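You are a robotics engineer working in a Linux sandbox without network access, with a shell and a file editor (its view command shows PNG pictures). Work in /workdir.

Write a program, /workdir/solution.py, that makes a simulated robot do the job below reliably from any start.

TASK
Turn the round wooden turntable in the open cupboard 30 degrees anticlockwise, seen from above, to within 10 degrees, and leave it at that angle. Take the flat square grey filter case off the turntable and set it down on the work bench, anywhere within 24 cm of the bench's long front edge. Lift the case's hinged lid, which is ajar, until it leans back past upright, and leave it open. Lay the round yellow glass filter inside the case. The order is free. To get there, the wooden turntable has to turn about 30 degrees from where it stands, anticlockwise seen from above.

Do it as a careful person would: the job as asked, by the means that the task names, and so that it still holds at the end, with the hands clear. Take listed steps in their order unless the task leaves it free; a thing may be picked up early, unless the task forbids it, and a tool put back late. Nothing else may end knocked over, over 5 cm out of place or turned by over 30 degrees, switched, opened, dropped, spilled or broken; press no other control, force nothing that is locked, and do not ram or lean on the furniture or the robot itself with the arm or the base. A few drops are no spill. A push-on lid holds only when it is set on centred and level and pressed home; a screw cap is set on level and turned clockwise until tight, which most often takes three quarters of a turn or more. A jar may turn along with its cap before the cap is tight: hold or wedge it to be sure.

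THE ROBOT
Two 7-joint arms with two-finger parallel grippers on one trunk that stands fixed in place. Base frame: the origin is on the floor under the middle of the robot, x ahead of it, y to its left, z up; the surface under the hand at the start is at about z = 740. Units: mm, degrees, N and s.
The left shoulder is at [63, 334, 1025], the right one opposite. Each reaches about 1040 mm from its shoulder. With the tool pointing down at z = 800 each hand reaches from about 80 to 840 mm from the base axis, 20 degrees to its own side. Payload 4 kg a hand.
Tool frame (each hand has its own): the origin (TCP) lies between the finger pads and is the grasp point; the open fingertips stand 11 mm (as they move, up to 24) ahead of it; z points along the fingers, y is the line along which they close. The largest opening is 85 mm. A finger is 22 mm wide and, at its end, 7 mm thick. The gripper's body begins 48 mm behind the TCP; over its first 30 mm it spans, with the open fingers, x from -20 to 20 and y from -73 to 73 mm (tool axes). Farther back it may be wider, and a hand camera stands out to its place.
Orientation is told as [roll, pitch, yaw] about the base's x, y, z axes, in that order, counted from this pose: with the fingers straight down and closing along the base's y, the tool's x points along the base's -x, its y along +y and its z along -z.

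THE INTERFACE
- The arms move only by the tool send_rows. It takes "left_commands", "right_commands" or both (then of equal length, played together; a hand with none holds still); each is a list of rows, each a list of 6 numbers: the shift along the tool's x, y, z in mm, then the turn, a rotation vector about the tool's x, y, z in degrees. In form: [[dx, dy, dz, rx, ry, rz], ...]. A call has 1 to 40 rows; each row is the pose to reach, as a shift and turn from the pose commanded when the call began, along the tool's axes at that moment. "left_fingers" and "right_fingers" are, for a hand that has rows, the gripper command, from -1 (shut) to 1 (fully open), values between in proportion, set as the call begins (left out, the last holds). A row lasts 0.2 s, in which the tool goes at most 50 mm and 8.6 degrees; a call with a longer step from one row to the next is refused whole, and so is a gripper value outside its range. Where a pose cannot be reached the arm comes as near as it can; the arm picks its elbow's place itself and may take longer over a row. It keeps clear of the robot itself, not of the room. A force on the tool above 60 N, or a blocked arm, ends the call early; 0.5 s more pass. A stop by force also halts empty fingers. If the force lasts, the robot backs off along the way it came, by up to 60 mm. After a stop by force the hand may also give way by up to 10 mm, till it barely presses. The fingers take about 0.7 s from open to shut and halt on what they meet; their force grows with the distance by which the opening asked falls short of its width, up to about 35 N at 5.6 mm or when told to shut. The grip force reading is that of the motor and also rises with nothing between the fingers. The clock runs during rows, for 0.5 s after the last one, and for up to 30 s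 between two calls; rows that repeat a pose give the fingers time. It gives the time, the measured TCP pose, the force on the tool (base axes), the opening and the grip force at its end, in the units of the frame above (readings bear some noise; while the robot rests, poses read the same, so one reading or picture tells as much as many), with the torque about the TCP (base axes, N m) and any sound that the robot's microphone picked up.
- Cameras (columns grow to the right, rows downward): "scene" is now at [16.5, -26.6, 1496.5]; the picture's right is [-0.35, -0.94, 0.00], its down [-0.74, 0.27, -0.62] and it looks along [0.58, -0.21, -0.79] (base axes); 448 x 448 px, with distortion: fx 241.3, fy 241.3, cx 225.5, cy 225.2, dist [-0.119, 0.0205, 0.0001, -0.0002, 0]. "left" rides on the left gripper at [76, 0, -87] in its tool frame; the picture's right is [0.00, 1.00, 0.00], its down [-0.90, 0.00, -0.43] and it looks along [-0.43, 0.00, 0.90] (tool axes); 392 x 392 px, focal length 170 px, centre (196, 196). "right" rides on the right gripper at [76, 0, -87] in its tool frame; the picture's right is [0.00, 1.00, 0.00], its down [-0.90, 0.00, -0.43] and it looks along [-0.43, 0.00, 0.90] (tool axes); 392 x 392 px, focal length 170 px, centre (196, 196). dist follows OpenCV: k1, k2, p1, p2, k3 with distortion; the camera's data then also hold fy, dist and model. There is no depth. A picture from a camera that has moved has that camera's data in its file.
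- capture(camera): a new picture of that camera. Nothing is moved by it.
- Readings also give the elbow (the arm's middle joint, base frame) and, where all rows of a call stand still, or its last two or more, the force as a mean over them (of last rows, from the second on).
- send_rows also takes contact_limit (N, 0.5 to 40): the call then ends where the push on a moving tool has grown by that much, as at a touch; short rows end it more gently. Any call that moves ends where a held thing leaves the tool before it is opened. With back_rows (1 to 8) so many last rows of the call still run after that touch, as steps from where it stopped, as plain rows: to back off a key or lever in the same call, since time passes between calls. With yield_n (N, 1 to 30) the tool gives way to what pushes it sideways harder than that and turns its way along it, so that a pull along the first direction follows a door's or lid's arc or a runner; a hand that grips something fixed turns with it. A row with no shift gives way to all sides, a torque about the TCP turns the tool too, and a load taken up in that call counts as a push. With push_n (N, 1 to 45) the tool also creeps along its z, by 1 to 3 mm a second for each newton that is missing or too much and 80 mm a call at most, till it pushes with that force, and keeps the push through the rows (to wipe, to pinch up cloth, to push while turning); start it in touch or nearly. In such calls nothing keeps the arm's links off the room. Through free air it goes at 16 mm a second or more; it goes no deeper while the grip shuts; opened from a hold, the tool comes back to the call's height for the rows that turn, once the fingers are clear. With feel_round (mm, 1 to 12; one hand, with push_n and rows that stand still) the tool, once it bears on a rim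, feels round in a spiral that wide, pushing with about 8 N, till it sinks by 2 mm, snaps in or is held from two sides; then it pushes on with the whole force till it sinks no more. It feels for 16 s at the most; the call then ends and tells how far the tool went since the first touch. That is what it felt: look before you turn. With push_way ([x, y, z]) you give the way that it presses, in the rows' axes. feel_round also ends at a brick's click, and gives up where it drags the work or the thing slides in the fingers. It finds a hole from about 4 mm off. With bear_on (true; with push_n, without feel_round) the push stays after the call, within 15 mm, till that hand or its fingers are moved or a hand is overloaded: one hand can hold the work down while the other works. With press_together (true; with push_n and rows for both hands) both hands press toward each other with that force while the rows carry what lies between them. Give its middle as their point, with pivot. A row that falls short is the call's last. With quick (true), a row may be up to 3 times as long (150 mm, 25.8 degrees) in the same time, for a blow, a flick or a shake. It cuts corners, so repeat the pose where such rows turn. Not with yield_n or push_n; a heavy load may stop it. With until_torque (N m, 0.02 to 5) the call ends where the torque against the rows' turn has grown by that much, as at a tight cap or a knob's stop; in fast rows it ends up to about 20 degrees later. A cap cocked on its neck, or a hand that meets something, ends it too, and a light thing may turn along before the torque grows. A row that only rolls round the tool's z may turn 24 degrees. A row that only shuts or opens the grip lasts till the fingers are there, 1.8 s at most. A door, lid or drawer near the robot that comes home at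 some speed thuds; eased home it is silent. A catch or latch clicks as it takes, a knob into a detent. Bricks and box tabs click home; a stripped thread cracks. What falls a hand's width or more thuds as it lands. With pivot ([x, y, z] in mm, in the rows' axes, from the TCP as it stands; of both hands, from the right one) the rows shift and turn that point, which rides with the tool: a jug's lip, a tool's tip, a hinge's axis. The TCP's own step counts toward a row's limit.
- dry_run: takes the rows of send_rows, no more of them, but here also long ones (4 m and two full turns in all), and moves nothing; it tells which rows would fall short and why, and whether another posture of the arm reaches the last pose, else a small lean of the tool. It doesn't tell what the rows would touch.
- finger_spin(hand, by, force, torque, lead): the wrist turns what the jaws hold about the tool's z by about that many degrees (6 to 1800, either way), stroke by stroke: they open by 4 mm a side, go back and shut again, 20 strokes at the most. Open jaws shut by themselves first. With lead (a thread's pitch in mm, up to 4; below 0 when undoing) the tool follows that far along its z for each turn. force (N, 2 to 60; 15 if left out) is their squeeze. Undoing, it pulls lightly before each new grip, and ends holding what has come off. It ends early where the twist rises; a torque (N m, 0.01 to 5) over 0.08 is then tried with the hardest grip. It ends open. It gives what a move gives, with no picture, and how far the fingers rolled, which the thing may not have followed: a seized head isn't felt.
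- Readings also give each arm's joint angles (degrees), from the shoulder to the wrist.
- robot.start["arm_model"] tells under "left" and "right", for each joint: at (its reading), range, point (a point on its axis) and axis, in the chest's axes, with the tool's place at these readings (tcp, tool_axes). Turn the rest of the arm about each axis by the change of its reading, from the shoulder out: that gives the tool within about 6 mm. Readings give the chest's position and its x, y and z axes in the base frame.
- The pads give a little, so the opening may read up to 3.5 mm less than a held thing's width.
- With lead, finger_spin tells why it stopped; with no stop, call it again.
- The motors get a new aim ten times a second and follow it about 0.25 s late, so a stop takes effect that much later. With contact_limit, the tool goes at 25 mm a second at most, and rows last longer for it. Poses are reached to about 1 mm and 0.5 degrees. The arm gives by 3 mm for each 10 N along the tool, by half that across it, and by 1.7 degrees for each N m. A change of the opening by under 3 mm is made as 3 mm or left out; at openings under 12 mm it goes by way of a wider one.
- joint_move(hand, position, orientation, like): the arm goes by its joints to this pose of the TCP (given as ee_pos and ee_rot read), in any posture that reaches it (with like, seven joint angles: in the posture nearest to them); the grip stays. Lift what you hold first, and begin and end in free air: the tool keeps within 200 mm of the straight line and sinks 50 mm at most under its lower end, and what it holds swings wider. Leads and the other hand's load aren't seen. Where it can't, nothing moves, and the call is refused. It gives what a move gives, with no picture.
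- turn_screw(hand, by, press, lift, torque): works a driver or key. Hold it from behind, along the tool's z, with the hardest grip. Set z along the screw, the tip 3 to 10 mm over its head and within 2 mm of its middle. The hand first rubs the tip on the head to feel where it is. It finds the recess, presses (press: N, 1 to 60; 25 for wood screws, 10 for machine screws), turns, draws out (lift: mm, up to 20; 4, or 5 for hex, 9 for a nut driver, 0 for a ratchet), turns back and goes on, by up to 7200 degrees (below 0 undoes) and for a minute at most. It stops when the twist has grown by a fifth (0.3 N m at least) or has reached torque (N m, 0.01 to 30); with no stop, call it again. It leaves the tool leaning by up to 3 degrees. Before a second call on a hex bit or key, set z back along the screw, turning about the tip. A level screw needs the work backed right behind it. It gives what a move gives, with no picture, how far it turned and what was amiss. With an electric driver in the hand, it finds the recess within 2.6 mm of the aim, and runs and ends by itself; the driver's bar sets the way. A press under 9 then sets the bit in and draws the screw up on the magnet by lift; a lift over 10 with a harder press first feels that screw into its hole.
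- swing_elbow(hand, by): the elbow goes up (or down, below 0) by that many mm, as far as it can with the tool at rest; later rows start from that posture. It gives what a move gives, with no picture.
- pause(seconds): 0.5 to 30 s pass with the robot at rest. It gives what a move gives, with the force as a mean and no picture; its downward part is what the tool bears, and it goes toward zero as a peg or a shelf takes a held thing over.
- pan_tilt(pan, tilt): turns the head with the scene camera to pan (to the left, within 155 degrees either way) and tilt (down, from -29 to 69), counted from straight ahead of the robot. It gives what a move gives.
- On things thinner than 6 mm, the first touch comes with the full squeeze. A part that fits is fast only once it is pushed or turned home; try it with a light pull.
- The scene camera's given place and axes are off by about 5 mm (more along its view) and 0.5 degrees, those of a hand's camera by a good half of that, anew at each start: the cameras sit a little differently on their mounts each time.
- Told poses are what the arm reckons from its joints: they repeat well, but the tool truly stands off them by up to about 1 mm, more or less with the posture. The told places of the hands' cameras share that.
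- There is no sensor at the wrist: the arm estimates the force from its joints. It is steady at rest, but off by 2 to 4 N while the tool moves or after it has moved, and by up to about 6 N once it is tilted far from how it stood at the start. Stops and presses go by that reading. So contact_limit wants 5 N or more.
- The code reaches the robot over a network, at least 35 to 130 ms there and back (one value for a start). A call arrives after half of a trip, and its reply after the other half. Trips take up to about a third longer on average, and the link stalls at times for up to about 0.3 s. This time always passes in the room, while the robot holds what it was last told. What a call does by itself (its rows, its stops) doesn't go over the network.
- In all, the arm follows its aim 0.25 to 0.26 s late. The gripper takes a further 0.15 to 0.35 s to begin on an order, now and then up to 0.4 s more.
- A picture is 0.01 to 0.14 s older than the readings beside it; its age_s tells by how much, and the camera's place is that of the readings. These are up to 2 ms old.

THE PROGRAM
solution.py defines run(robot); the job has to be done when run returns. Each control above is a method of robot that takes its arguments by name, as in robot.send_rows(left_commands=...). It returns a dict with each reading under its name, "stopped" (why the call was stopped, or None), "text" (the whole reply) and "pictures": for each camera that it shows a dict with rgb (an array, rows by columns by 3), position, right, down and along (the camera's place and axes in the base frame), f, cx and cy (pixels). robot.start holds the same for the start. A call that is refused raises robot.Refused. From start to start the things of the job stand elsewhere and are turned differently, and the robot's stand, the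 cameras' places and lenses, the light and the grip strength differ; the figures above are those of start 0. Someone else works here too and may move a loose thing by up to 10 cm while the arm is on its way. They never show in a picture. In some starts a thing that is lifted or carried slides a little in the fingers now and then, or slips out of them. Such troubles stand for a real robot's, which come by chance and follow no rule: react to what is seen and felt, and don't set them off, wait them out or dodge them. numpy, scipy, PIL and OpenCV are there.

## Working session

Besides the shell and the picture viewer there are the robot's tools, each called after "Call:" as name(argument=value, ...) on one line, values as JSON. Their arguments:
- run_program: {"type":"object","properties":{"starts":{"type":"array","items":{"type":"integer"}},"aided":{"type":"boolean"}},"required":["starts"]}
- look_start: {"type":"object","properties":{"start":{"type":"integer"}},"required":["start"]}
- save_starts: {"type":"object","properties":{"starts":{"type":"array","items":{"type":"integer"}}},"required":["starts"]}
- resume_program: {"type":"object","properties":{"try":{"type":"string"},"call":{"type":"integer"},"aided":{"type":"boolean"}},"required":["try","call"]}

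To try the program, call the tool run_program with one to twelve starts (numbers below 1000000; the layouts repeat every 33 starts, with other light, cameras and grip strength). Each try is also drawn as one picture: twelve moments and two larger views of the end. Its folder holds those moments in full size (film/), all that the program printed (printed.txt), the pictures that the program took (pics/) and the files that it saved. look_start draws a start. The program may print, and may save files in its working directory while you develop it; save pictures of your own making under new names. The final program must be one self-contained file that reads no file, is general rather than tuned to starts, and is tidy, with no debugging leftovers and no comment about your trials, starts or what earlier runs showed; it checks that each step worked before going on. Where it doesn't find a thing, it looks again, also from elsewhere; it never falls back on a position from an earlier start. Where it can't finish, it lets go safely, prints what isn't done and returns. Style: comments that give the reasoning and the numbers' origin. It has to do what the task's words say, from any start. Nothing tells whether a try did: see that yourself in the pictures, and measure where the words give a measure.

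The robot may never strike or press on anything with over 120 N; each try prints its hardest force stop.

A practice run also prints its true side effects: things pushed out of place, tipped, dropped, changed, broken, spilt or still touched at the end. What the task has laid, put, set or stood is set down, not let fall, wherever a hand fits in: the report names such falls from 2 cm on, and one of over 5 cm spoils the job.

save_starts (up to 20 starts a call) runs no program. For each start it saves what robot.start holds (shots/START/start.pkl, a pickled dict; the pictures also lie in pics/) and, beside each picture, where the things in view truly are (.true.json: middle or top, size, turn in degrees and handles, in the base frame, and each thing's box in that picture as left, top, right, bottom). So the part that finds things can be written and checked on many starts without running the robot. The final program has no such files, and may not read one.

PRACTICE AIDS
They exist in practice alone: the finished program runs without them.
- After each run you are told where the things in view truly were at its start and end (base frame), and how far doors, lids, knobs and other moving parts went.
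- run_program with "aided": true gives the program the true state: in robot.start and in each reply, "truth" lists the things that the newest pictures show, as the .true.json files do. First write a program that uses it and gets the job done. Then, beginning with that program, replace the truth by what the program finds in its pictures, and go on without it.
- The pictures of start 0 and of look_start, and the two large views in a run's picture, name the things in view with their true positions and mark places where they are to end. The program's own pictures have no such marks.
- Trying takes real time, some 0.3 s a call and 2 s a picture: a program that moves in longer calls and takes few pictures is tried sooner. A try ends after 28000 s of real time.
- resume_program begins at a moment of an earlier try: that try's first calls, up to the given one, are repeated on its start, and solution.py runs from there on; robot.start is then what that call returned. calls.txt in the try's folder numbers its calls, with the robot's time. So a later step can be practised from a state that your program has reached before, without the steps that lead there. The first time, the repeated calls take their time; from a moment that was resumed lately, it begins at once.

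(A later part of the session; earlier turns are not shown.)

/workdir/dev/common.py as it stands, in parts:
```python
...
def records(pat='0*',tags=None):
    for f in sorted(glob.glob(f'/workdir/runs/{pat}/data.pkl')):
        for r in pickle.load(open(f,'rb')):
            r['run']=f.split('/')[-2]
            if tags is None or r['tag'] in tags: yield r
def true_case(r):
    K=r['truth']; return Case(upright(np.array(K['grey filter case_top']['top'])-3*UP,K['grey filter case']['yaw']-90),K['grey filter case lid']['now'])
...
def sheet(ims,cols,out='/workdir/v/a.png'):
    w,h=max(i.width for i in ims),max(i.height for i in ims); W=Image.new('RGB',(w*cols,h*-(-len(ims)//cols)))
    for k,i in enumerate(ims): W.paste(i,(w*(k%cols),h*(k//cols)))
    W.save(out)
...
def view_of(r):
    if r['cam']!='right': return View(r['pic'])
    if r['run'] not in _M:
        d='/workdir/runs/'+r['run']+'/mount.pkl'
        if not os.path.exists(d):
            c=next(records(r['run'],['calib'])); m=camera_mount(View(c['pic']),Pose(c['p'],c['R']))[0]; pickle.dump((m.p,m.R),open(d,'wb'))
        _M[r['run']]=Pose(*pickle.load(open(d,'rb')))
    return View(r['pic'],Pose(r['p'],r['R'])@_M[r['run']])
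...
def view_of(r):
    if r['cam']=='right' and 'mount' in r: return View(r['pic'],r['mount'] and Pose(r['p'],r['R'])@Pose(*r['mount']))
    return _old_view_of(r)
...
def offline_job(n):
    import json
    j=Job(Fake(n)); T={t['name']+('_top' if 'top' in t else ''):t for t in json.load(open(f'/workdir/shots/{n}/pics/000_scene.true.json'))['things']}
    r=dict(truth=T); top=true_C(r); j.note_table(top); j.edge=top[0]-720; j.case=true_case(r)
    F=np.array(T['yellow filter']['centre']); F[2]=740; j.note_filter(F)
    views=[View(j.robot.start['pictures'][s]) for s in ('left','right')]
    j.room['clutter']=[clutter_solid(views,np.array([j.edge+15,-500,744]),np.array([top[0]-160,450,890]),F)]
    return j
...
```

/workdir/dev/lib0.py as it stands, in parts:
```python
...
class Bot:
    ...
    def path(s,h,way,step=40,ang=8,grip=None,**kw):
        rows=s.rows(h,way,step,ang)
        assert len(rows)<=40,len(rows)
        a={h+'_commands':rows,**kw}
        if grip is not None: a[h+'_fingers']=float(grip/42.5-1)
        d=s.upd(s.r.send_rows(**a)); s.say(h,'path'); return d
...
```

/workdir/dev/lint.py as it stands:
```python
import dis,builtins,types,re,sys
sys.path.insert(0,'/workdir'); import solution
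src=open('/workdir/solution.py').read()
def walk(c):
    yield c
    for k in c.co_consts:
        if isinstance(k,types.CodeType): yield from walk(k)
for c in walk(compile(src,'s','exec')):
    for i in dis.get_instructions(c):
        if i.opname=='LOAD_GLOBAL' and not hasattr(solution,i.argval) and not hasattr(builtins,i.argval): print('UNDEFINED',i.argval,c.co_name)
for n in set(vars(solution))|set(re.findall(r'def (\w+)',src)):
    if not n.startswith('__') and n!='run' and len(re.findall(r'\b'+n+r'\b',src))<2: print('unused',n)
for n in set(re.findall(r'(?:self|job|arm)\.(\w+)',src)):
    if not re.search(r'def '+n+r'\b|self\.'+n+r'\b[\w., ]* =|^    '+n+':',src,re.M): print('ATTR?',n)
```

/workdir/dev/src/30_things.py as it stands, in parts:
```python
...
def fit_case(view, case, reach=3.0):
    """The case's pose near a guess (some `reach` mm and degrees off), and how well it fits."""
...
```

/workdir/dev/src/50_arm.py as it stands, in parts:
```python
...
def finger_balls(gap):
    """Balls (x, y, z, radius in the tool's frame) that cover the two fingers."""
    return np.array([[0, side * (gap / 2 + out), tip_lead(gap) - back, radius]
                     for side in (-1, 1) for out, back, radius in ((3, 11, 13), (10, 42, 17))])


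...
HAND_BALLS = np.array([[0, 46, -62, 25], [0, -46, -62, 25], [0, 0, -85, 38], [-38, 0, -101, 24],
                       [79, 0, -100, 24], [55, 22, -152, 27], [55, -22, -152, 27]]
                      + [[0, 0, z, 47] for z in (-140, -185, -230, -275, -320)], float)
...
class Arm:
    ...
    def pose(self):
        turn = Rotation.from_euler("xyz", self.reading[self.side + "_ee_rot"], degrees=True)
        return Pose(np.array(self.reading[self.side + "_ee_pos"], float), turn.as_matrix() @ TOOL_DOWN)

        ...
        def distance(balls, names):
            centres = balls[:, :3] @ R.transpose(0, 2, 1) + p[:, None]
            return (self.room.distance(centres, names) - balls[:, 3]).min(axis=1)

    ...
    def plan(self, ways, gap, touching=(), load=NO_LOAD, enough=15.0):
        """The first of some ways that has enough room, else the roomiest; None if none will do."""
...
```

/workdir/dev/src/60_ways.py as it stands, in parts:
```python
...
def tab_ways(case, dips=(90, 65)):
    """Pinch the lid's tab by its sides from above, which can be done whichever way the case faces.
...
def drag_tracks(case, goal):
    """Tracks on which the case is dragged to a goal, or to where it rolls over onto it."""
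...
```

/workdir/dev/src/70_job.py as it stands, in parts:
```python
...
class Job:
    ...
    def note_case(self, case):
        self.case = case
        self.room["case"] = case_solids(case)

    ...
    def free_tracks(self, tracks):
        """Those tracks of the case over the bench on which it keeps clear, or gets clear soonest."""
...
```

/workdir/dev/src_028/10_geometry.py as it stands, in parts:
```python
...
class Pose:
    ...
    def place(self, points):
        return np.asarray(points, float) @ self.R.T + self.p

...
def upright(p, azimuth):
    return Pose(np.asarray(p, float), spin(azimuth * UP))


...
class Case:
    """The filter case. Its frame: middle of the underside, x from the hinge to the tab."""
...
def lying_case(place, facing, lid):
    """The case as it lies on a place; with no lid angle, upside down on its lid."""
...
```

Call:
run_program(starts=[11,20,23,31,4], aided=true)

```text
start 11: the program ran to its end; ended at 388 s after 181 calls; force stops 0; side effects: none; picture: runs/032_start11/film.png
truly, at the start (base frame, mm): wooden turntable middle [910.0, -240.0, 973.0], turned to -0.0 degrees (shut 0.0, open 360.0); grey filter case middle [834.0, -135.0, 990.0], turned -135.0 degrees; bench front strip top [315.0, -50.0, 740.0], turned -90.0 degrees; grey filter case lid middle [838.0, -138.0, 1020.0], turned to 24.6 degrees (shut 0.0, open 125.0); yellow filter middle [282.0, 70.0, 743.0], turned 23.0 degrees; grey filter case top [835.0, -135.0, 986.0], turned -135.0 degrees; wide-angle lens front cap middle [482.0, 18.0, 841.0], turned -70.0 degrees; wide-angle lens focus ring middle [482.0, 18.0, 804.0], turned to 0.0 degrees (shut 0.0, open 120.0); wide-angle lens middle [482.0, 18.0, 792.0], turned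 -70.0 degrees; cupboard wing latch middle [540.0, -595.0, 1172.0], turned to 90.0 degrees (shut 0.0, open 90.0); reportage lens front cap middle [572.0, -50.0, 829.0], turned -82.0 degrees
truly, at the end (base frame, mm): wooden turntable middle [910.0, -240.0, 973.0], turned to 29.1 degrees (shut 0.0, open 360.0); grey filter case middle [341.0, -229.0, 747.0], turned 179.0 degrees; bench front strip top [315.0, -50.0, 740.0], turned -90.0 degrees; grey filter case lid middle [340.0, -302.0, 797.0], turned to 118.4 degrees (shut 0.0, open 125.0); yellow filter middle [342.0, -232.0, 747.0], turned 16.0 degrees; grey filter case top [341.0, -230.0, 743.0], turned 179.0 degrees; ultra-wide lens front cap middle [480.0, -120.0, 799.0], turned -115.0 degrees; ultra-wide lens focus ring middle [480.0, -120.0, 787.0], turned to 0.0 degrees (shut 0.0, open 120.0); ultra-wide lens middle [480.0, -120.0, 771.0], turned -115.0 degrees; ultra-wide lens aperture ring middle [480.0, -120.0, 760.0], turned to 0.0 degrees (shut 0.0, open 51.0); wide-angle lens front cap middle [482.0, 18.0, 841.0], turned -70.0 degrees; reportage lens front cap middle [572.0, -50.0, 829.0], turned -82.0 degrees; wide-angle lens focus ring middle [482.0, 18.0, 804.0], turned to 0.0 degrees (shut 0.0, open 120.0); wide-angle lens middle [482.0, 18.0, 792.0], turned -70.0 degrees; reportage lens focus ring middle [572.0, -50.0, 799.0], turned to 0.0 degrees (shut 0.0, open 120.0); reportage lens middle [572.0, -50.0, 786.0], turned -82.0 degrees
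truly, parts that move: wooden turntable turns from 0 (shut) to 360 (open) degrees: -0 at the start, -0.1 to 29.1 on the way, 29.1 at the end; grey filter case lid turns from 0 (shut) to 125 (open) degrees: 24.6 at the start, 20.1 to 118.7 on the way, 118.4 at the end; wide-angle lens focus ring turns from 0 (shut) to 120 (open) degrees: 0 at the start, 0 to 0 on the way, 0 at the end; cupboard wing latch turns from 0 (shut) to 90 (open) degrees: 90 at the start, 90 to 90 on the way, 90 at the end; right cupboard door turns from 0 (shut) to 128 (open) degrees: 128 at the start, 128 to 128 on the way, 128 at the end; ultra-wide lens focus ring turns from 0 (shut) to 120 (open) degrees: 0 at the start, 0 to 0 on the way, 0 at the end; reportage lens focus ring turns from 0 (shut) to 120 (open) degrees: 0 at the start, 0 to 0 on the way, 0 at the end; left cupboard door turns from 0 (shut) to 125 (open) degrees: 0 at the start, 0 to 0 on the way, 0 at the end
INJECT row 9 [ 610.1 -229.9  994. ]
setting the case on the bench: injected loss
FDROP [ -1.8 -55.6  50.1]
laying the filter in the case: injected filter loss
laying the filter in the case: the filter is no longer where it was
Done: turntable at 30 degrees, lid at 122 degrees.

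start 20: the program ran to its end; ended at 146 s after 53 calls; force stops 0; side effects: filter case was dropped, not set down; grey filter case was let fall 20 cm into its place; picture: runs/032_start20/film.png
truly, at the start (base frame, mm): wooden turntable middle [910.0, -190.0, 973.0], turned to -0.0 degrees (shut 0.0, open 360.0); grey filter case middle [834.0, -85.0, 990.0], turned -135.0 degrees; bench front strip top [315.0, 0.0, 740.0], turned -90.0 degrees; grey filter case lid middle [838.0, -88.0, 1020.0], turned to 24.6 degrees (shut 0.0, open 125.0); yellow filter middle [373.0, 120.0, 743.0], turned 79.0 degrees; grey filter case top [835.0, -85.0, 986.0], turned -135.0 degrees; wide-angle lens front cap middle [482.0, 68.0, 841.0], turned -70.0 degrees; wide-angle lens focus ring middle [482.0, 68.0, 804.0], turned to 0.0 degrees (shut 0.0, open 120.0); cupboard wing latch middle [540.0, -545.0, 1172.0], turned to 90.0 degrees (shut 0.0, open 90.0); wide-angle lens middle [482.0, 68.0, 792.0], turned -70.0 degrees; ultra-wide lens front cap middle [480.0, -70.0, 799.0], turned -115.0 degrees
truly, at the end (base frame, mm): wooden turntable middle [910.0, -190.0, 973.0], turned to 29.4 degrees (shut 0.0, open 360.0); grey filter case middle [660.0, -31.0, 747.0], turned 153.0 degrees; bench front strip top [315.0, 0.0, 740.0], turned -90.0 degrees; grey filter case lid middle [660.0, -32.0, 765.0], turned to 10.0 degrees (shut 0.0, open 125.0); yellow filter middle [373.0, 120.0, 743.0], turned 79.0 degrees; grey filter case top [660.0, -32.0, 743.0], turned 153.0 degrees; ultra-wide lens front cap middle [480.0, -70.0, 799.0], turned -115.0 degrees; ultra-wide lens focus ring middle [480.0, -70.0, 787.0], turned to 0.0 degrees (shut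 0.0, open 120.0); ultra-wide lens middle [480.0, -70.0, 771.0], turned -115.0 degrees; ultra-wide lens aperture ring middle [480.0, -70.0, 760.0], turned to 0.0 degrees (shut 0.0, open 51.0); right cupboard door middle [646.0, -455.0, 990.0], turned to 128.0 degrees (shut 0.0, open 128.0); wide-angle lens front cap middle [482.0, 68.0, 841.0], turned -70.0 degrees; reportage lens front cap middle [572.0, 0.0, 829.0], turned -82.0 degrees; wide-angle lens focus ring middle [482.0, 68.0, 804.0], turned to 0.0 degrees (shut 0.0, open 120.0); reportage lens focus ring middle [572.0, 0.0, 799.0], turned to 0.0 degrees (shut 0.0, open 120.0); wide-angle lens middle [482.0, 68.0, 792.0], turned -70.0 degrees
truly, parts that move: wooden turntable turns from 0 (shut) to 360 (open) degrees: -0 at the start, -0 to 29.4 on the way, 29.4 at the end; grey filter case lid turns from 0 (shut) to 125 (open) degrees: 24.6 at the start, 10 to 24.6 on the way, 10 at the end; wide-angle lens focus ring turns from 0 (shut) to 120 (open) degrees: 0 at the start, 0 to 0 on the way, 0 at the end; cupboard wing latch turns from 0 (shut) to 90 (open) degrees: 90 at the start, 90 to 90 on the way, 90 at the end; right cupboard door turns from 0 (shut) to 128 (open) degrees: 128 at the start, 128 to 128 on the way, 128 at the end; telephoto lens aperture ring turns from 0 (shut) to 51 (open) degrees: 0 at the start, 0 to 0 on the way, 0 at the end; ultra-wide lens focus ring turns from 0 (shut) to 120 (open) degrees: 0 at the start, 0 to 0 on the way, 0 at the end; telephoto lens focus ring turns from 0 (shut) to 120 (open) degrees: 0 at the start, 0 to 0 on the way, 0 at the end
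INJECT row 6 [ 631.6 -170.5 1024.9]
setting the case on the bench: injected loss
setting the case on the bench: the case's lid is down
setting the case on the bench: the case's lid is down
setting the case on the bench: the case's lid is down
setting the case on the bench: the case's lid is down
Not done: setting the case on the bench, opening the lid, laying the filter in the case

start 23: the program ran to its end; ended at 1195 s after 206 calls; force stops 0; side effects: filter case tipped; filter case was dropped, not set down; grey filter case was let fall 18 cm into its place; picture: runs/032_start23/film.png
truly, at the start (base frame, mm): wooden turntable middle [910.0, -190.0, 973.0], turned to -0.0 degrees (shut 0.0, open 360.0); grey filter case middle [848.0, -123.0, 990.0], turned -4.0 degrees; bench front strip top [315.0, 0.0, 740.0], turned -90.0 degrees; grey filter case lid middle [848.0, -118.0, 1020.0], turned to 24.6 degrees (shut 0.0, open 125.0); yellow filter middle [221.0, 22.0, 743.0], turned 169.0 degrees; grey filter case top [848.0, -122.0, 986.0], turned -4.0 degrees; wide-angle lens front cap middle [482.0, 68.0, 841.0], turned -70.0 degrees; wide-angle lens focus ring middle [482.0, 68.0, 804.0], turned to 0.0 degrees (shut 0.0, open 120.0); wide-angle lens middle [482.0, 68.0, 792.0], turned -70.0 degrees; reportage lens front cap middle [572.0, 0.0, 829.0], turned -82.0 degrees
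truly, at the end (base frame, mm): wooden turntable middle [910.0, -190.0, 973.0], turned to 30.0 degrees (shut 0.0, open 360.0); grey filter case middle [487.0, -330.0, 787.0], turned 155.0 degrees; bench front strip top [315.0, 0.0, 740.0], turned -90.0 degrees; grey filter case lid middle [472.0, -322.0, 787.0], turned to 8.5 degrees (shut 0.0, open 125.0); yellow filter middle [221.0, 22.0, 743.0], turned 169.0 degrees; grey filter case top [491.0, -330.0, 787.0], turned 155.0 degrees; ultra-wide lens front cap middle [480.0, -70.0, 799.0], turned -115.0 degrees; ultra-wide lens focus ring middle [480.0, -70.0, 787.0], turned to 0.0 degrees (shut 0.0, open 120.0); ultra-wide lens middle [480.0, -70.0, 771.0], turned -115.0 degrees; ultra-wide lens aperture ring middle [480.0, -70.0, 760.0], turned to 0.0 degrees (shut 0.0, open 51.0); right cupboard door middle [646.0, -455.0, 990.0], turned to 128.0 degrees (shut 0.0, open 128.0); wide-angle lens front cap middle [482.0, 68.0, 841.0], turned -70.0 degrees; reportage lens front cap middle [572.0, 0.0, 829.0], turned -82.0 degrees; wide-angle lens focus ring middle [482.0, 68.0, 804.0], turned to 0.0 degrees (shut 0.0, open 120.0); reportage lens focus ring middle [572.0, 0.0, 799.0], turned to 0.0 degrees (shut 0.0, open 120.0); wide-angle lens middle [482.0, 68.0, 792.0], turned -70.0 degrees
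truly, parts that move: wooden turntable turns from 0 (shut) to 360 (open) degrees: -0 at the start, -73.4 to 30 on the way, 30 at the end; grey filter case lid turns from 0 (shut) to 125 (open) degrees: 24.6 at the start, 8.5 to 24.6 on the way, 8.5 at the end; wide-angle lens focus ring turns from 0 (shut) to 120 (open) degrees: 0 at the start, 0 to 0 on the way, 0 at the end; right cupboard door turns from 0 (shut) to 128 (open) degrees: 128 at the start, 128 to 128 on the way, 128 at the end; cupboard wing latch turns from 0 (shut) to 90 (open) degrees: 90 at the start, 90 to 90 on the way, 90 at the end; portrait lens focus ring turns from 0 (shut) to 120 (open) degrees: 0 at the start, 0 to 0 on the way, 0 at the end; ultra-wide lens focus ring turns from 0 (shut) to 120 (open) degrees: 0 at the start, 0 to 0 on the way, 0 at the end; telephoto lens aperture ring turns from 0 (shut) to 51 (open) degrees: 0 at the start, 0 to 0 on the way, 0 at the end
INJECT row 9 [ 646.  -219.9 1023.8]
setting the case on the bench: injected loss
setting the case on the bench: there is no free place for the case
setting the case on the bench: the case is nowhere to be seen
setting the case on the bench: there is no free place for the case
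setting the case on the bench: there is no free place for the case
Not done: setting the case on the bench, opening the lid, laying the filter in the case

start 31: the program ran to its end; ended at 214 s after 90 calls; force stops 0; side effects: filter case was dropped, not set down; picture: runs/032_start31/film.png
truly, at the start (base frame, mm): wooden turntable middle [960.0, -190.0, 973.0], turned to -0.0 degrees (shut 0.0, open 360.0); grey filter case middle [896.0, -121.0, 990.0], turned -85.0 degrees; bench front strip top [365.0, 0.0, 740.0], turned -90.0 degrees; grey filter case lid middle [901.0, -121.0, 1020.0], turned to 24.6 degrees (shut 0.0, open 125.0); yellow filter middle [405.0, 62.0, 743.0], turned -3.0 degrees; grey filter case top [897.0, -121.0, 986.0], turned -85.0 degrees; wide-angle lens front cap middle [532.0, 68.0, 841.0], turned -70.0 degrees; wide-angle lens focus ring middle [532.0, 68.0, 804.0], turned to 0.0 degrees (shut 0.0, open 120.0)
truly, at the end (base frame, mm): wooden turntable middle [960.0, -190.0, 973.0], turned to 29.8 degrees (shut 0.0, open 360.0); grey filter case middle [751.0, -18.0, 747.0], turned -124.0 degrees; bench front strip top [365.0, 0.0, 740.0], turned -90.0 degrees; grey filter case lid middle [751.0, -18.0, 759.0], turned to 3.0 degrees (shut 0.0, open 125.0); yellow filter middle [405.0, 62.0, 743.0], turned -3.0 degrees; grey filter case top [751.0, -19.0, 743.0], turned -124.0 degrees; ultra-wide lens front cap middle [530.0, -70.0, 799.0], turned -115.0 degrees; ultra-wide lens focus ring middle [530.0, -70.0, 787.0], turned to 0.0 degrees (shut 0.0, open 120.0); ultra-wide lens middle [530.0, -70.0, 771.0], turned -115.0 degrees; ultra-wide lens aperture ring middle [530.0, -70.0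, 760.0], turned to 0.0 degrees (shut 0.0, open 51.0); right cupboard door middle [696.0, -455.0, 990.0], turned to 128.0 degrees (shut 0.0, open 128.0); wide-angle lens front cap middle [532.0, 68.0, 841.0], turned -70.0 degrees; reportage lens front cap middle [621.0, 1.0, 829.0], turned -82.0 degrees; wide-angle lens focus ring middle [532.0, 68.0, 804.0], turned to 0.0 degrees (shut 0.0, open 120.0); reportage lens focus ring middle [621.0, 1.0, 799.0], turned to 0.0 degrees (shut 0.0, open 120.0); wide-angle lens middle [532.0, 68.0, 792.0], turned -70.0 degrees
truly, parts that move: wooden turntable turns from 0 (shut) to 360 (open) degrees: -0 at the start, -0 to 29.8 on the way, 29.8 at the end; grey filter case lid turns from 0 (shut) to 125 (open) degrees: 24.6 at the start, 3 to 24.6 on the way, 3 at the end; wide-angle lens focus ring turns from 0 (shut) to 120 (open) degrees: 0 at the start, 0 to 0 on the way, 0 at the end; right cupboard door turns from 0 (shut) to 128 (open) degrees: 128 at the start, 128 to 128 on the way, 128 at the end; cupboard wing latch turns from 0 (shut) to 90 (open) degrees: 90 at the start, 90 to 90 on the way, 90 at the end; ultra-wide lens focus ring turns from 0 (shut) to 120 (open) degrees: 0 at the start, 0 to 0 on the way, 0 at the end; left cupboard door turns from 0 (shut) to 125 (open) degrees: 0 at the start, 0 to 0 on the way, 0 at the end; macro lens aperture ring turns from 0 (shut) to 60 (open) degrees: 0 at the start, 0 to 0 on the way, 0 at the end
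INJECT row 7 [ 688.7 -142.1 1024.1]
setting the case on the bench: injected loss
setting the case on the bench: the case is no longer where it was
setting the case on the bench: the case is no longer where it was
setting the case on the bench: the case is no longer where it was
setting the case on the bench: the case is no longer where it was
Not done: setting the case on the bench, opening the lid, laying the filter in the case

start 4: the program ran to its end; ended at 343 s after 170 calls; force stops 0; side effects: none; picture: runs/032_start4/film.png
truly, at the start (base frame, mm): wooden turntable middle [960.0, -240.0, 973.0], turned to -0.0 degrees (shut 0.0, open 360.0); grey filter case middle [884.0, -135.0, 990.0], turned -135.0 degrees; bench front strip top [365.0, -50.0, 740.0], turned -90.0 degrees; grey filter case lid middle [888.0, -138.0, 1020.0], turned to 24.6 degrees (shut 0.0, open 125.0); yellow filter middle [414.0, 63.0, 743.0], turned -134.0 degrees; grey filter case top [885.0, -135.0, 986.0], turned -135.0 degrees; wide-angle lens front cap middle [532.0, 18.0, 841.0], turned -70.0 degrees; wide-angle lens focus ring middle [532.0, 18.0, 804.0], turned to 0.0 degrees (shut 0.0, open 120.0); wide-angle lens middle [532.0, 18.0, 792.0], turned -70.0 degrees
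truly, at the end (base frame, mm): wooden turntable middle [960.0, -239.0, 973.0], turned to 31.0 degrees (shut 0.0, open 360.0); grey filter case middle [393.0, -261.0, 747.0], turned 179.0 degrees; bench front strip top [365.0, -50.0, 740.0], turned -90.0 degrees; grey filter case lid middle [391.0, -334.0, 798.0], turned to 117.9 degrees (shut 0.0, open 125.0); yellow filter middle [389.0, -270.0, 747.0], turned -99.0 degrees; grey filter case top [393.0, -262.0, 743.0], turned 179.0 degrees; ultra-wide lens front cap middle [530.0, -120.0, 799.0], turned -115.0 degrees; ultra-wide lens focus ring middle [530.0, -120.0, 787.0], turned to 0.0 degrees (shut 0.0, open 120.0); ultra-wide lens middle [530.0, -120.0, 771.0], turned -115.0 degrees; ultra-wide lens aperture ring middle [530.0, -120.0, 760.0], turned to 0.0 degrees (shut 0.0, open 51.0); wide-angle lens front cap middle [532.0, 18.0, 841.0], turned -70.0 degrees; reportage lens front cap middle [622.0, -50.0, 829.0], turned -82.0 degrees; wide-angle lens focus ring middle [532.0, 18.0, 804.0], turned to 0.0 degrees (shut 0.0, open 120.0); wide-angle lens middle [532.0, 18.0, 792.0], turned -70.0 degrees; reportage lens focus ring middle [622.0, -50.0, 799.0], turned to 0.0 degrees (shut 0.0, open 120.0); reportage lens middle [622.0, -50.0, 786.0], turned -82.0 degrees
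truly, parts that move: wooden turntable turns from 0 (shut) to 360 (open) degrees: -0 at the start, -0 to 31 on the way, 31 at the end; grey filter case lid turns from 0 (shut) to 125 (open) degrees: 24.6 at the start, 20.3 to 117.9 on the way, 117.9 at the end; wide-angle lens focus ring turns from 0 (shut) to 120 (open) degrees: 0 at the start, 0 to 0 on the way, 0 at the end; cupboard wing latch turns from 0 (shut) to 90 (open) degrees: 90 at the start, 90 to 90 on the way, 90 at the end; right cupboard door turns from 0 (shut) to 128 (open) degrees: 128 at the start, 128 to 128 on the way, 128 at the end; ultra-wide lens focus ring turns from 0 (shut) to 120 (open) degrees: 0 at the start, 0 to 0 on the way, 0 at the end; reportage lens focus ring turns from 0 (shut) to 120 (open) degrees: 0 at the start, 0 to 0 on the way, 0 at the end; ultra-wide lens aperture ring turns from 0 (shut) to 51 (open) degrees: 0 at the start, 0 to 0 on the way, 0 at the end
INJECT row 4 [ 721.4 -222.  1024.5]
setting the case on the bench: injected loss
FDROP [ 20.8 -39.8  50.1]
laying the filter in the case: injected filter loss
Done: turntable at 30 degrees, lid at 122 degrees.
```

```bash
cd /workdir && cat > dev/F.sh <<'EOF'
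#!/bin/bash
grep -v '^  \[\] JM\|plan ' /workdir/runs/$1/log.txt | sed 's/(right hand).* t\([0-9]\)/ t\1/; s/ q\[[^]]*\]//; s/\.0\([],]\)/\1/g; s/  */ /g; s/ None / /; s/view_from\///; s/\/hand_view//' | cut -c1-160
EOF
chmod +x dev/F.sh; dev/F.sh 032_start31 | awk '/INJECT/{p=1} p' | grep 'PIC\|search\|travel' | head -9; python - <<'EOF'
import sys; sys.path.insert(0,'dev')
from common import *
ims=[]
for run,idx in (('032_start31',(7,8,9)),('032_start20',(8,)),('032_start23',(11,12))):
    R=list(records(run))
    for i in idx:
        im=Image.fromarray(np.asarray(R[i]['pic']['rgb'],np.uint8)); ImageDraw.Draw(im).text((3,3),f"{run} {i} {R[i]['tag']}",fill=(0,255,255)); ims.append(im)
        if '31' in run: c,f=fit_case(view_of(R[i]),true_case(R[i])); print(i,c.pose.p,c.facing,c.lid,f)
sheet(ims,3)
j=offline_job(20); c=lying_case([660,-31,740],63,10); j.note_case(c); j.room.pop('case')
for w in tab_ways(c):
    out=[]
    for P in w:
        balls=np.r_[HAND_BALLS,finger_balls(38)]
        d={m:j.room.distance(P.place(balls[:,:3]),[m])-balls[:,3] for m in j.room if m!='bench'}; m=min(d,key=lambda m:d[m].min()); out.append(f'{m[:4]} {d[m].argmin()} {d[m].min():.0f}')
    p=j.arm.plan([w],38,['bench']); print(out,p and p.spare)
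print(len(j.free_tracks(drag_tracks(c,Case(upright([340,-230,740],90),25)))))
EOF
```

```text
 [16] travel t93.7 [ 618.4 -217.8 828.8] gap 84.8 F[-1.1, -1.1, -0.6] 
PIC 7 find_case/look_for_case [[960, -190, 973], 29.8] [[751, -18, 747], -124, 0] [3] [[405, 62, 743], 0]
 [20] search_case Case([751.2 -19. 740. ] f145.7 l2.4) 0.82 
 [40] search_case Case([751.3 -18.9 740. ] f145.6 l2.4) 0.82 
 [40] travel t125.3 [665.7 -19.7 943.3] gap 84.8 F[-0.6, -2.1, 0.9] 
PIC 8 find_case/look_for_case [[960, -190, 973], 29.8] [[751, -18, 747], -124, 0] [3] [[405, 62, 743], 0]
 [43] search_case Case([752. -19.7 740. ] f-34.4 l1.1) 0.76 
 [44] travel t139.7 [712. -77.4 813.4] gap 38.4 F[-0.6, -1.6, 0.6] 
PIC 9 straighten_case/confirm_case [[960, -190, 973], 29.8] [[751, -18, 747], -124, 0] [3] [[405, 62, 743], 0]
7 [751.09 -19.23 740.  ] 145.91183154411368 2.6203222138518134 0.8161004117389798
8 [748.66 -17.16 740.  ] 145.8644879314909 -1.4938285711793515 0.7503356607200306
9 [749.14 -15.88 740.  ] 145.85164247181044 0.39218401094893923 0.8445318284581376
['cupb 3 3', 'clut 1 -23', 'clut 1 -27', 'clut 1 -20'] None
['clut 1 27', 'clut 0 -23', 'clut 0 -27', 'cupb 5 -33'] None
['cupb 11 -30', 'cupb 11 -41', 'cupb 11 -32', 'cupb 7 -30'] None
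['clut 12 31', 'cupb 4 8', 'clut 14 -2', 'clut 1 -2'] None
3
```

View /workdir/v/a.png

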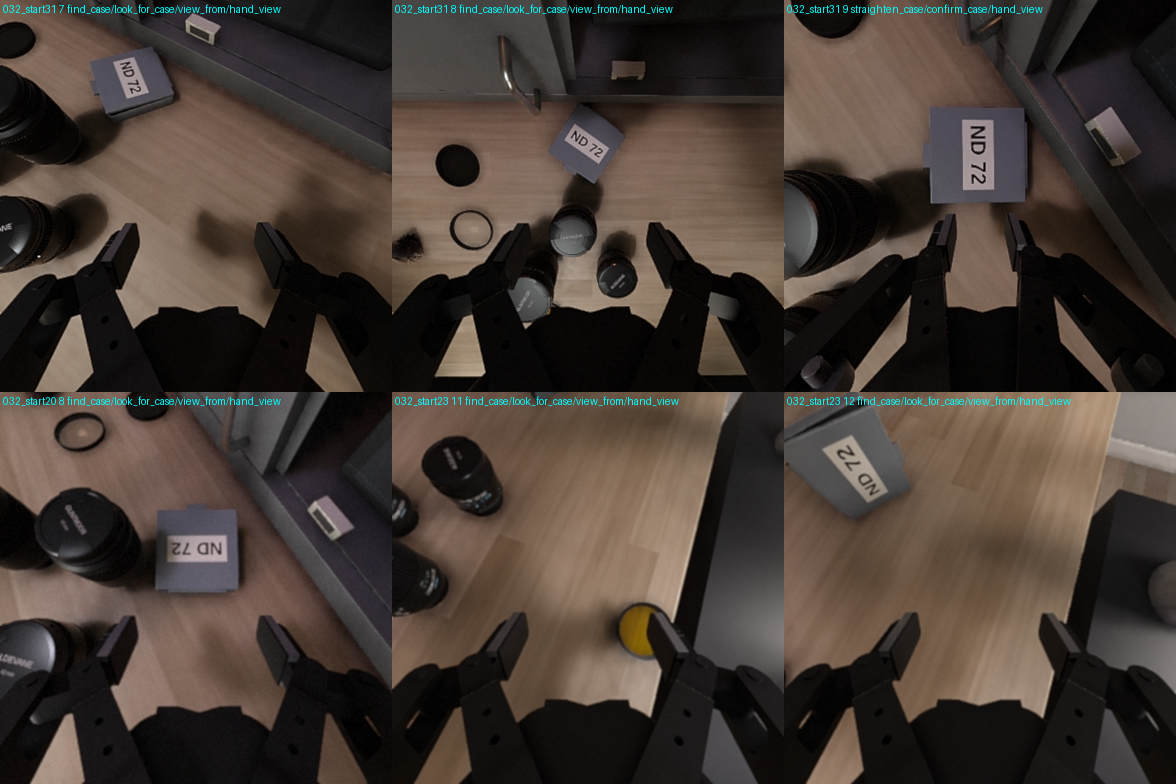

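```bash
cd /workdir && dev/F.sh 032_start23 | awk '/INJECT/{p=1} p' | grep 'PIC\|search' | sed 's/\[\[.*//' | head -60 | paste - - - | cut -c1-220; dev/F.sh 032_start23 | grep "search_case.* 98[0-9]\|search_case.* 100[0-9]" | head
```

```text
PIC 7 find_case/look_for_case 	 [42] search_case Case([ 571.4 -290.4 740. ] f100.5 l62.2) 0.23 	 [62] search_case Case([ 498.1 -118.3 740. ] f89.1 l111.0) 0.30 
PIC 8 find_case/look_for_case 	 [66] search_case Case([ 506.9 -250.1 740. ] f-87.9 l57.8) 0.27 	 [87] search_case Case([ 494.9 -159.2 740. ] f103.0 l110.4) 0.30 
PIC 9 find_case/look_for_case 	 [92] search_case Case([469.7 90.9 740. ] f92.8 l24.8) 0.30 	 [113] search_case Case([465.5 90.9 740. ] f-174.1 l93.6) 0.31 
PIC 10 find_case/look_for_case 	 [117] search_case Case([ 498.1 -337.1 740. ] f153.5 l38.7) 0.37 	 [137] search_case Case([ 500. -340. 740.] f-33.3 l78.6) 0.49 
PIC 11 find_case/look_for_case 	 [142] search_case Case([233.7 53.9 740. ] f-11.3 l32.1) 0.18 	 [164] search_case Case([248.4 -52.1 740. ] f-0.0 l66.2) 0.48 
PIC 12 find_case/look_for_case 	 [169] search_case Case([ 490.9 -328.3 740. ] f62.2 l8.3) 0.30 	 [190] search_case Case([ 498.9 -343.4 740. ] f-32.6 l98.3) 0.33 
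PIC 13 find_case/look_for_case 	 [196] search_case Case([738.6 172.7 740. ] f-179.5 l36.2) 0.36 	 [220] search_case Case([714.8 178.7 740. ] f-180.0 l43.2) 0.37 
PIC 14 find_case/look_for_case 	 [224] search_case Case([233.8 200.1 740. ] f-180.0 l47.9) 0.34 	 [244] search_case Case([235. 194.2 740. ] f-0.2 l76.8) 0.47 
PIC 15 look_at_table 	 [249] search_case Case([1043. -233.9 983. ] f-134.3 l14.5) 0.40 	 [269] search_case Case([ 832.8 -313.2 983. ] f45.5 l89.7) 0.63 
PIC 16 look_at_table 	 [276] search_case Case([ 831.7 -311.7 983. ] f45.4 l89.8) 0.51 	 [296] search_case Case([ 834.9 -314.9 983. ] f45.3 l89.7) 0.52 
PIC 17 look_at_table 	 [301] search_case Case([810.6 -68.9 983. ] f-32.0 l91.1) 0.51 	 [321] search_case Case([ 760.1 -208.1 983. ] f0.0 l104.5) 0.58 
PIC 18 look_at_table 	 [327] search_case Case([ 799.6 -280.9 983. ] f45.4 l89.4) 0.44 	 [347] search_case Case([ 799.7 -280.8 983. ] f45.4 l89.5) 0.44 
PIC 19 look_at_table 	 [352] search_case Case([795.3 -96.1 983. ] f-31.9 l91.5) 0.55 	 [373] search_case Case([ 760.5 -219.8 983. ] f-0.0 l104.3) 0.57 
PIC 20 look_at_table 	 [379] search_case Case([ 826.9 -307.1 983. ] f45.6 l89.6) 0.52 	PIC 21 look_at_table 
 [404] search_case Case([ 836.5 -316.8 983. ] f45.4 l89.7) 0.52 	 [424] search_case Case([ 836.5 -316.8 983. ] f45.4 l89.6) 0.52 	PIC 22 look_at_table 
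 [430] search_case Case([794. -97.7 983. ] f-32.1 l91.4) 0.55 	 [453] search_case Case([ 760.1 -210.5 983. ] f-0.1 l104.2) 0.58 	PIC 23 find_case/look_for_case 
 [457] search_case Case([ 809.4 -423.7 740. ] f-135.2 l89.3) 0.51 	 [475] search_case Case([ 804.9 -429.5 740. ] f-142.2 l91.4) 0.59 	PIC 24 find_case/look_for_case 
 [479] search_case Case([ 708. -198.1 740. ] f-177.3 l88.0) 0.16 	 [495] search_case Case([ 559.9 -270.7 740. ] f-123.1 l66.1) 0.23 	PIC 25 find_case/look_for_case 
 [500] search_case Case([ 501.1 -339.5 740. ] f-33.3 l78.7) 0.51 	 [520] search_case Case([ 501.1 -339.5 740. ] f-33.3 l78.7) 0.51 	PIC 26 find_case/look_for_case 
 [525] search_case Case([425.1 0.1 740. ] f-144.0 l92.8) 0.31 	 [547] search_case Case([425.1 0.1 740. ] f-144.0 l92.8) 0.30 	PIC 27 find_case/look_for_case 
 [6] search_case Case([ 849.9 -123.4 983. ] f-94.4 l25.3) 0.77 
 [12] search_case Case([ 824.8 -162.6 983. ] f-64.9 l25.0) 0.82 
 [249] search_case Case([1043. -233.9 983. ] f-134.3 l14.5) 0.40 
 [269] search_case Case([ 832.8 -313.2 983. ] f45.5 l89.7) 0.63 
 [276] search_case Case([ 831.7 -311.7 983. ] f45.4 l89.8) 0.51 
 [296] search_case Case([ 834.9 -314.9 983. ] f45.3 l89.7) 0.52 
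 [301] search_case Case([810.6 -68.9 983. ] f-32.0 l91.1) 0.51 
 [321] search_case Case([ 760.1 -208.1 983. ] f0.0 l104.5) 0.58 
 [327] search_case Case([ 799.6 -280.9 983. ] f45.4 l89.4) 0.44 
 [347] search_case Case([ 799.7 -280.8 983. ] f45.4 l89.5) 0.44 
```

```bash
cd /workdir && ls && ls dev dev/src && cat dev/build.sh && wc -l dev/src/*.py
```

```text
dev
pics
runs
shots
solution.py
start0
tab.py
v
dev:
F.sh
build.sh
cam.py
common.py
e1.py
e2.py
e3.py
e4.py
e5.py
ed.py
kin.py
landings.py
last.sh
lg.sh
lib0.py
lint.py
mimic.py
mkresume.py
mont.py
mounts.pkl
scan.py
src
src_018
src_020
src_024
src_028
sum.sh
t1.py
t10.py
t11.py
t12.py
t13.py
t14.py
t2.py
t3.py
t4.py
t5.py
t6.py
t7.py
t8.py
t9.py
t_ba.py
t_ba2.py
t_fmap.py
t_land.py
t_plan.py
t_plan2.py
t_plan3.py
t_plan4.py
t_plan5.py
t_route.py
u1.py
u10.py
u11.py
u12.py
u13.py
u14.py
u15.py
u16.py
u2.py
u3.py
u4.py
u5.py
u6.py
u7.py
u8.py
u9.py

dev/src:
10_geometry.py
20_vision.py
30_things.py
35_bench.py
40_room.py
50_arm.py
60_ways.py
70_job.py
x_collect.py
x_dbg.py
x_drop.py
x_fdrop.py
x_log.py
x_shut.py
x_watch.py
#!/bin/bash
cd /workdir; cat dev/src/[0-9]*.py > solution.py; [ "$1" = dbg ] && cat dev/src/x_dbg.py >> solution.py; python dev/lint.py && wc -l solution.py
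  182 dev/src/10_geometry.py
   84 dev/src/20_vision.py
  173 dev/src/30_things.py
   42 dev/src/35_bench.py
   85 dev/src/40_room.py
  272 dev/src/50_arm.py
  175 dev/src/60_ways.py
  601 dev/src/70_job.py
   74 dev/src/x_collect.py
   50 dev/src/x_dbg.py
   24 dev/src/x_drop.py
   13 dev/src/x_fdrop.py
    6 dev/src/x_log.py
   10 dev/src/x_shut.py
   13 dev/src/x_watch.py
 1804 total
```

```bash
cd /workdir && cat dev/src/10_geometry.py dev/src/20_vision.py
```

```text
"""Turn the turntable, bring the filter case to the bench, open it, lay the yellow filter in.

The right arm does all the work and the left one stands aside. Where things are comes from
the pictures; the constants are the sizes of things and of the hand. Units: mm, degrees, N.
"""

import itertools
from contextlib import contextmanager, suppress
from dataclasses import dataclass, replace
from operator import itemgetter

import cv2
import numpy as np
from scipy import ndimage
from scipy.spatial.transform import Rotation

# ---------------------------------------------------------------------------------------
# What the task asks
# ---------------------------------------------------------------------------------------

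TURN_GOAL = 30.0
TURN_SLACK = 4.0        # well inside the 10 degrees allowed
STRIP_DEPTH = 240.0     # the case has to stand this near to the bench's front edge
LID_GOAL = 118.0        # leaves room for the hand over the tray; the hinge stops at 125
LID_ENOUGH = 105.0      # clearly past upright

# ---------------------------------------------------------------------------------------
# Sizes, as measured on the things and on the hand
# ---------------------------------------------------------------------------------------

BENCH_Z = 740.0
TABLE_RADIUS, TABLE_THICK = 165.0, 20.0
TABLE_OVER_BENCH = 243.0            # height of the turntable's top on the cupboard's shelf
TRAY_HALF, TRAY_HIGH, WALL = 47.0, 14.0, 3.0
HINGE = np.array([-48.0, 0.0, 15.0])    # in the case's frame, see Case
LID_LONG = 95.0
LID_AJAR, LID_DOWN = 25.0, 2.6      # down, it rests on its catch
TAB_WIDE = 23.0                     # the tab stands 8 mm out from the middle of the lid's free edge
FILTER_RADIUS, FILTER_THICK = 31.5, 7.0
GLASS_RADIUS = 27.0
PAD_HALF = 11.0                     # half the width of a finger
FULL_GAP = 85.0

X, Y, UP = np.eye(3)
TOOL_DOWN = np.diag([-1.0, 1.0, -1.0])  # the tool's axes at roll = pitch = yaw = 0


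class Trouble(Exception):
    """A step did not work; the text says what was seen or felt."""


class NoRoom(Trouble):
    """A move was not begun, since it would come too near to something."""

    def __str__(self):
        return "there is no free way for the arm"


# ---------------------------------------------------------------------------------------
# Geometry
# ---------------------------------------------------------------------------------------

def norm(v):
    return np.linalg.norm(v, axis=-1)


def unit(v):
    v = np.asarray(v, float)
    return v / np.maximum(norm(v), 1e-9)[..., None]


def wrap(angle, period=360.0):
    return (angle + period / 2) % period - period / 2


def heading(azimuth):
    a = np.radians(azimuth)
    return np.stack([np.cos(a), np.sin(a), np.zeros_like(a)], axis=-1)


def azimuth_of(v):
    return float(np.degrees(np.arctan2(v[1], v[0])))


def spin(rotation_vector):
    return Rotation.from_rotvec(rotation_vector, degrees=True).as_matrix()


def spin_vector(matrix):
    return Rotation.from_matrix(matrix).as_rotvec(degrees=True)


@dataclass(frozen=True)
class Pose:
    """A frame: its origin p and its axes as the columns of R."""
    p: np.ndarray
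    R: np.ndarray

    def __matmul__(self, other):
        return Pose(self.p + self.R @ other.p, self.R @ other.R)

    def inverse(self):
        return Pose(-self.R.T @ self.p, self.R.T)

    def place(self, points):
        return np.asarray(points, float) @ self.R.T + self.p

    def local(self, points):
        return (points - self.p) @ self.R

    def shifted(self, by):
        return Pose(self.p + by, self.R)

    def backed(self, distance, ceiling=np.inf):
        """Moved back along its own z, though to no greater height than the ceiling."""
        return Pose(np.minimum(self.p - distance * self.R[:, 2], [np.inf, np.inf, ceiling]), self.R)

    def turned(self, rotation_vector, about):
        turn = spin(rotation_vector)
        return Pose(about + turn @ (self.p - about), turn @ self.R)


def upright(p, azimuth):
    return Pose(np.asarray(p, float), spin(azimuth * UP))


def pointing(p, azimuth, dip, roll=0.0):
    """The tool with its fingers toward an azimuth, dipping; at roll 0 the camera is on top."""
    return Pose(np.asarray(p, float),
                spin(azimuth * UP) @ spin((dip - 270.0) * Y) @ spin((roll + 180.0) * UP))


def subdivided(poses, step, turn_step):
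    """The poses after the first, with straight moves between them cut into short ones."""
    fine = []
    for a, b in zip(poses, poses[1:]):
        turn = spin_vector(b.R @ a.R.T)
        count = int(np.ceil(max(norm(b.p - a.p) / step, norm(turn) / turn_step, 1)))
        fine += [Pose(a.p + s * (b.p - a.p), spin(s * turn) @ a.R)
                 for s in np.arange(1, count + 1) / count]
    return fine


def arc(pose, axis, about, angle):
    """Poses on a circle about an axis; chords of 3 degrees stay within 0.1 mm of it."""
    count = int(np.ceil(max(abs(angle) / 3.0, 1)))
    return [pose.turned(axis * angle * k / count, about) for k in range(1, count + 1)]


def tip_lead(gap):
    """How far the fingertips stand ahead of the TCP: they swing on links 57 mm long."""
    return np.sqrt(57.15 ** 2 - (gap / 2 - 4.9) ** 2) - 32.5


@dataclass(frozen=True)
class Case:
    """The filter case. Its frame: middle of the underside, x from the hinge to the tab."""
    pose: Pose
    lid: float

    @property
    def facing(self):
        return azimuth_of(self.pose.R[:, 0])

    @property
    def upturned(self):
        return self.pose.R[2, 2] < -0.5

    @property
    def lid_pose(self):
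        """The lid's frame: middle of the hinge, x along the lid, z out of its labelled face."""
        return self.pose @ Pose(HINGE, spin(-self.lid * Y))


def lying_case(place, facing, lid):
    """The case as it lies on a place; with no lid angle, upside down on its lid."""
    if lid is not None:
        return Case(upright(place, facing), lid)
    lid_pose = upright(place, facing) @ Pose(HINGE * X + WALL * UP, spin(180 * X))
    return Case(lid_pose @ Pose(HINGE, spin(-LID_DOWN * Y)).inverse(), LID_DOWN)


# ---------------------------------------------------------------------------------------
# Pictures, and fitting outlines to them
# ---------------------------------------------------------------------------------------

def blurred(image, sigma):
    return cv2.GaussianBlur(image, (0, 0), sigma)


class View:
    """A picture with its camera, which stands as told unless a better pose is given."""

    def __init__(self, picture, pose=None):
        self.rgb = np.asarray(picture["rgb"], np.float32)
        axes = np.column_stack([picture["right"], picture["down"], picture["along"]])
        self.pose = pose or Pose(np.array(picture["position"], float), spin(spin_vector(axes)))
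        self.focal = np.array([picture["f"], picture.get("fy", picture["f"])])
        self.centre = np.array([picture["cx"], picture["cy"]]) - 0.5    # counted from pixel middles
        self.bend = picture.get("dist", (0.0, 0.0))[:2]
        # The colour gradient's structure tensor. Dividing by the contrast round about lets
        # a faint clean edge count nearly as much as a strong one, and wood grain less.
        level = blurred(self.rgb, 0.6)
        du, dv = (cv2.Sobel(level, cv2.CV_32F, a, 1 - a, scale=1 / 8) for a in (1, 0))
        tensor = np.stack([du * du, du * dv, dv * dv], axis=-1).mean(axis=2)
        usual = blurred(np.sqrt(tensor[..., 0] + tensor[..., 2]) + 0.02 * level.mean(axis=2), 4.0) + 0.8
        self.tensor = tensor / usual[..., None] ** 2
        # About 0 on grey and black things, 0.2 on the bench and 0.5 on the turntable.
        self.warmth = (level[..., 0] - level[..., 2]) / (level[..., 0] + level[..., 2] + 20)

    def project(self, points):
        inside = self.pose.local(points)
        flat = inside[..., :2] / np.maximum(inside[..., 2:], 1e-3)
        r2 = np.minimum((flat ** 2).sum(axis=-1, keepdims=True), 3.0)
        return self.centre + self.focal * flat * (1 + self.bend[0] * r2 + self.bend[1] * r2 ** 2)

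    def covers(self, points):
        pixels = self.project(points)
        return ((pixels > 1) & (pixels < len(self.rgb) - 2)).all(axis=-1)

    def sample(self, image, points):
        """An image's values where a 2-D array of points shows; 0 outside the picture."""
        pixels = np.clip(self.project(points), -9, 9999).astype(np.float32)
        return cv2.remap(image, pixels, None, cv2.INTER_LINEAR)

    def edge_strength(self, points, directions, blur=0.0):
        """How well the picture has an edge at each point that runs in the given direction."""
        du, dv = np.moveaxis(unit(self.project(points + directions) - self.project(points)), -1, 0)
        uu, uv, vv = np.moveaxis(self.sample(blurred(self.tensor, blur) if blur else self.tensor, points), -1, 0)
        along = np.maximum(uu * du * du + 2 * uv * du * dv + vv * dv * dv, 0)
        return np.sqrt(np.maximum(uu + vv - along, 0)) - np.sqrt(along)


def maximise(score, start, spread, rounds=14, crowd=150):
    """Climb a score of many parameter sets at once by the cross-entropy method."""
    random = np.random.default_rng(0)
    best, shape = np.array(start, float), np.diag(np.square(spread))
    for _ in range(rounds):
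        trials = random.multivariate_normal(best, shape, crowd)
        trials[0] = best
        elite = trials[np.argsort(score(trials))[-crowd // 10:]]
        shape = 0.3 * shape + 0.7 * (elite - best).T @ (elite - best) / len(elite)
        best = elite.mean(axis=0)
    return best, float(score(best[None])[0])


def strokes(corners, spacing):
    """Points along a chain of straight lines, each with its direction: shape (n, 2, 3)."""
    corners = np.asarray(corners, float)
    rows = []
    for a, b in zip(corners, corners[1:]):
        count = max(int(round(norm(b - a) / spacing)), 1)
        rows += [(a + (b - a) * (k + 0.5) / count, unit(b - a)) for k in range(count)]
    return np.array(rows)


def oblong(x0, x1, half_width, z, spacing):
    return strokes([(x0, -half_width, z), (x1, -half_width, z), (x1, half_width, z),
                    (x0, half_width, z), (x0, -half_width, z)], spacing)


def grid(xs, ys, z):
    x, y = np.meshgrid(xs, ys, indexing="ij")
    return np.stack([x, y, np.full(x.shape, float(z))], axis=-1)
```

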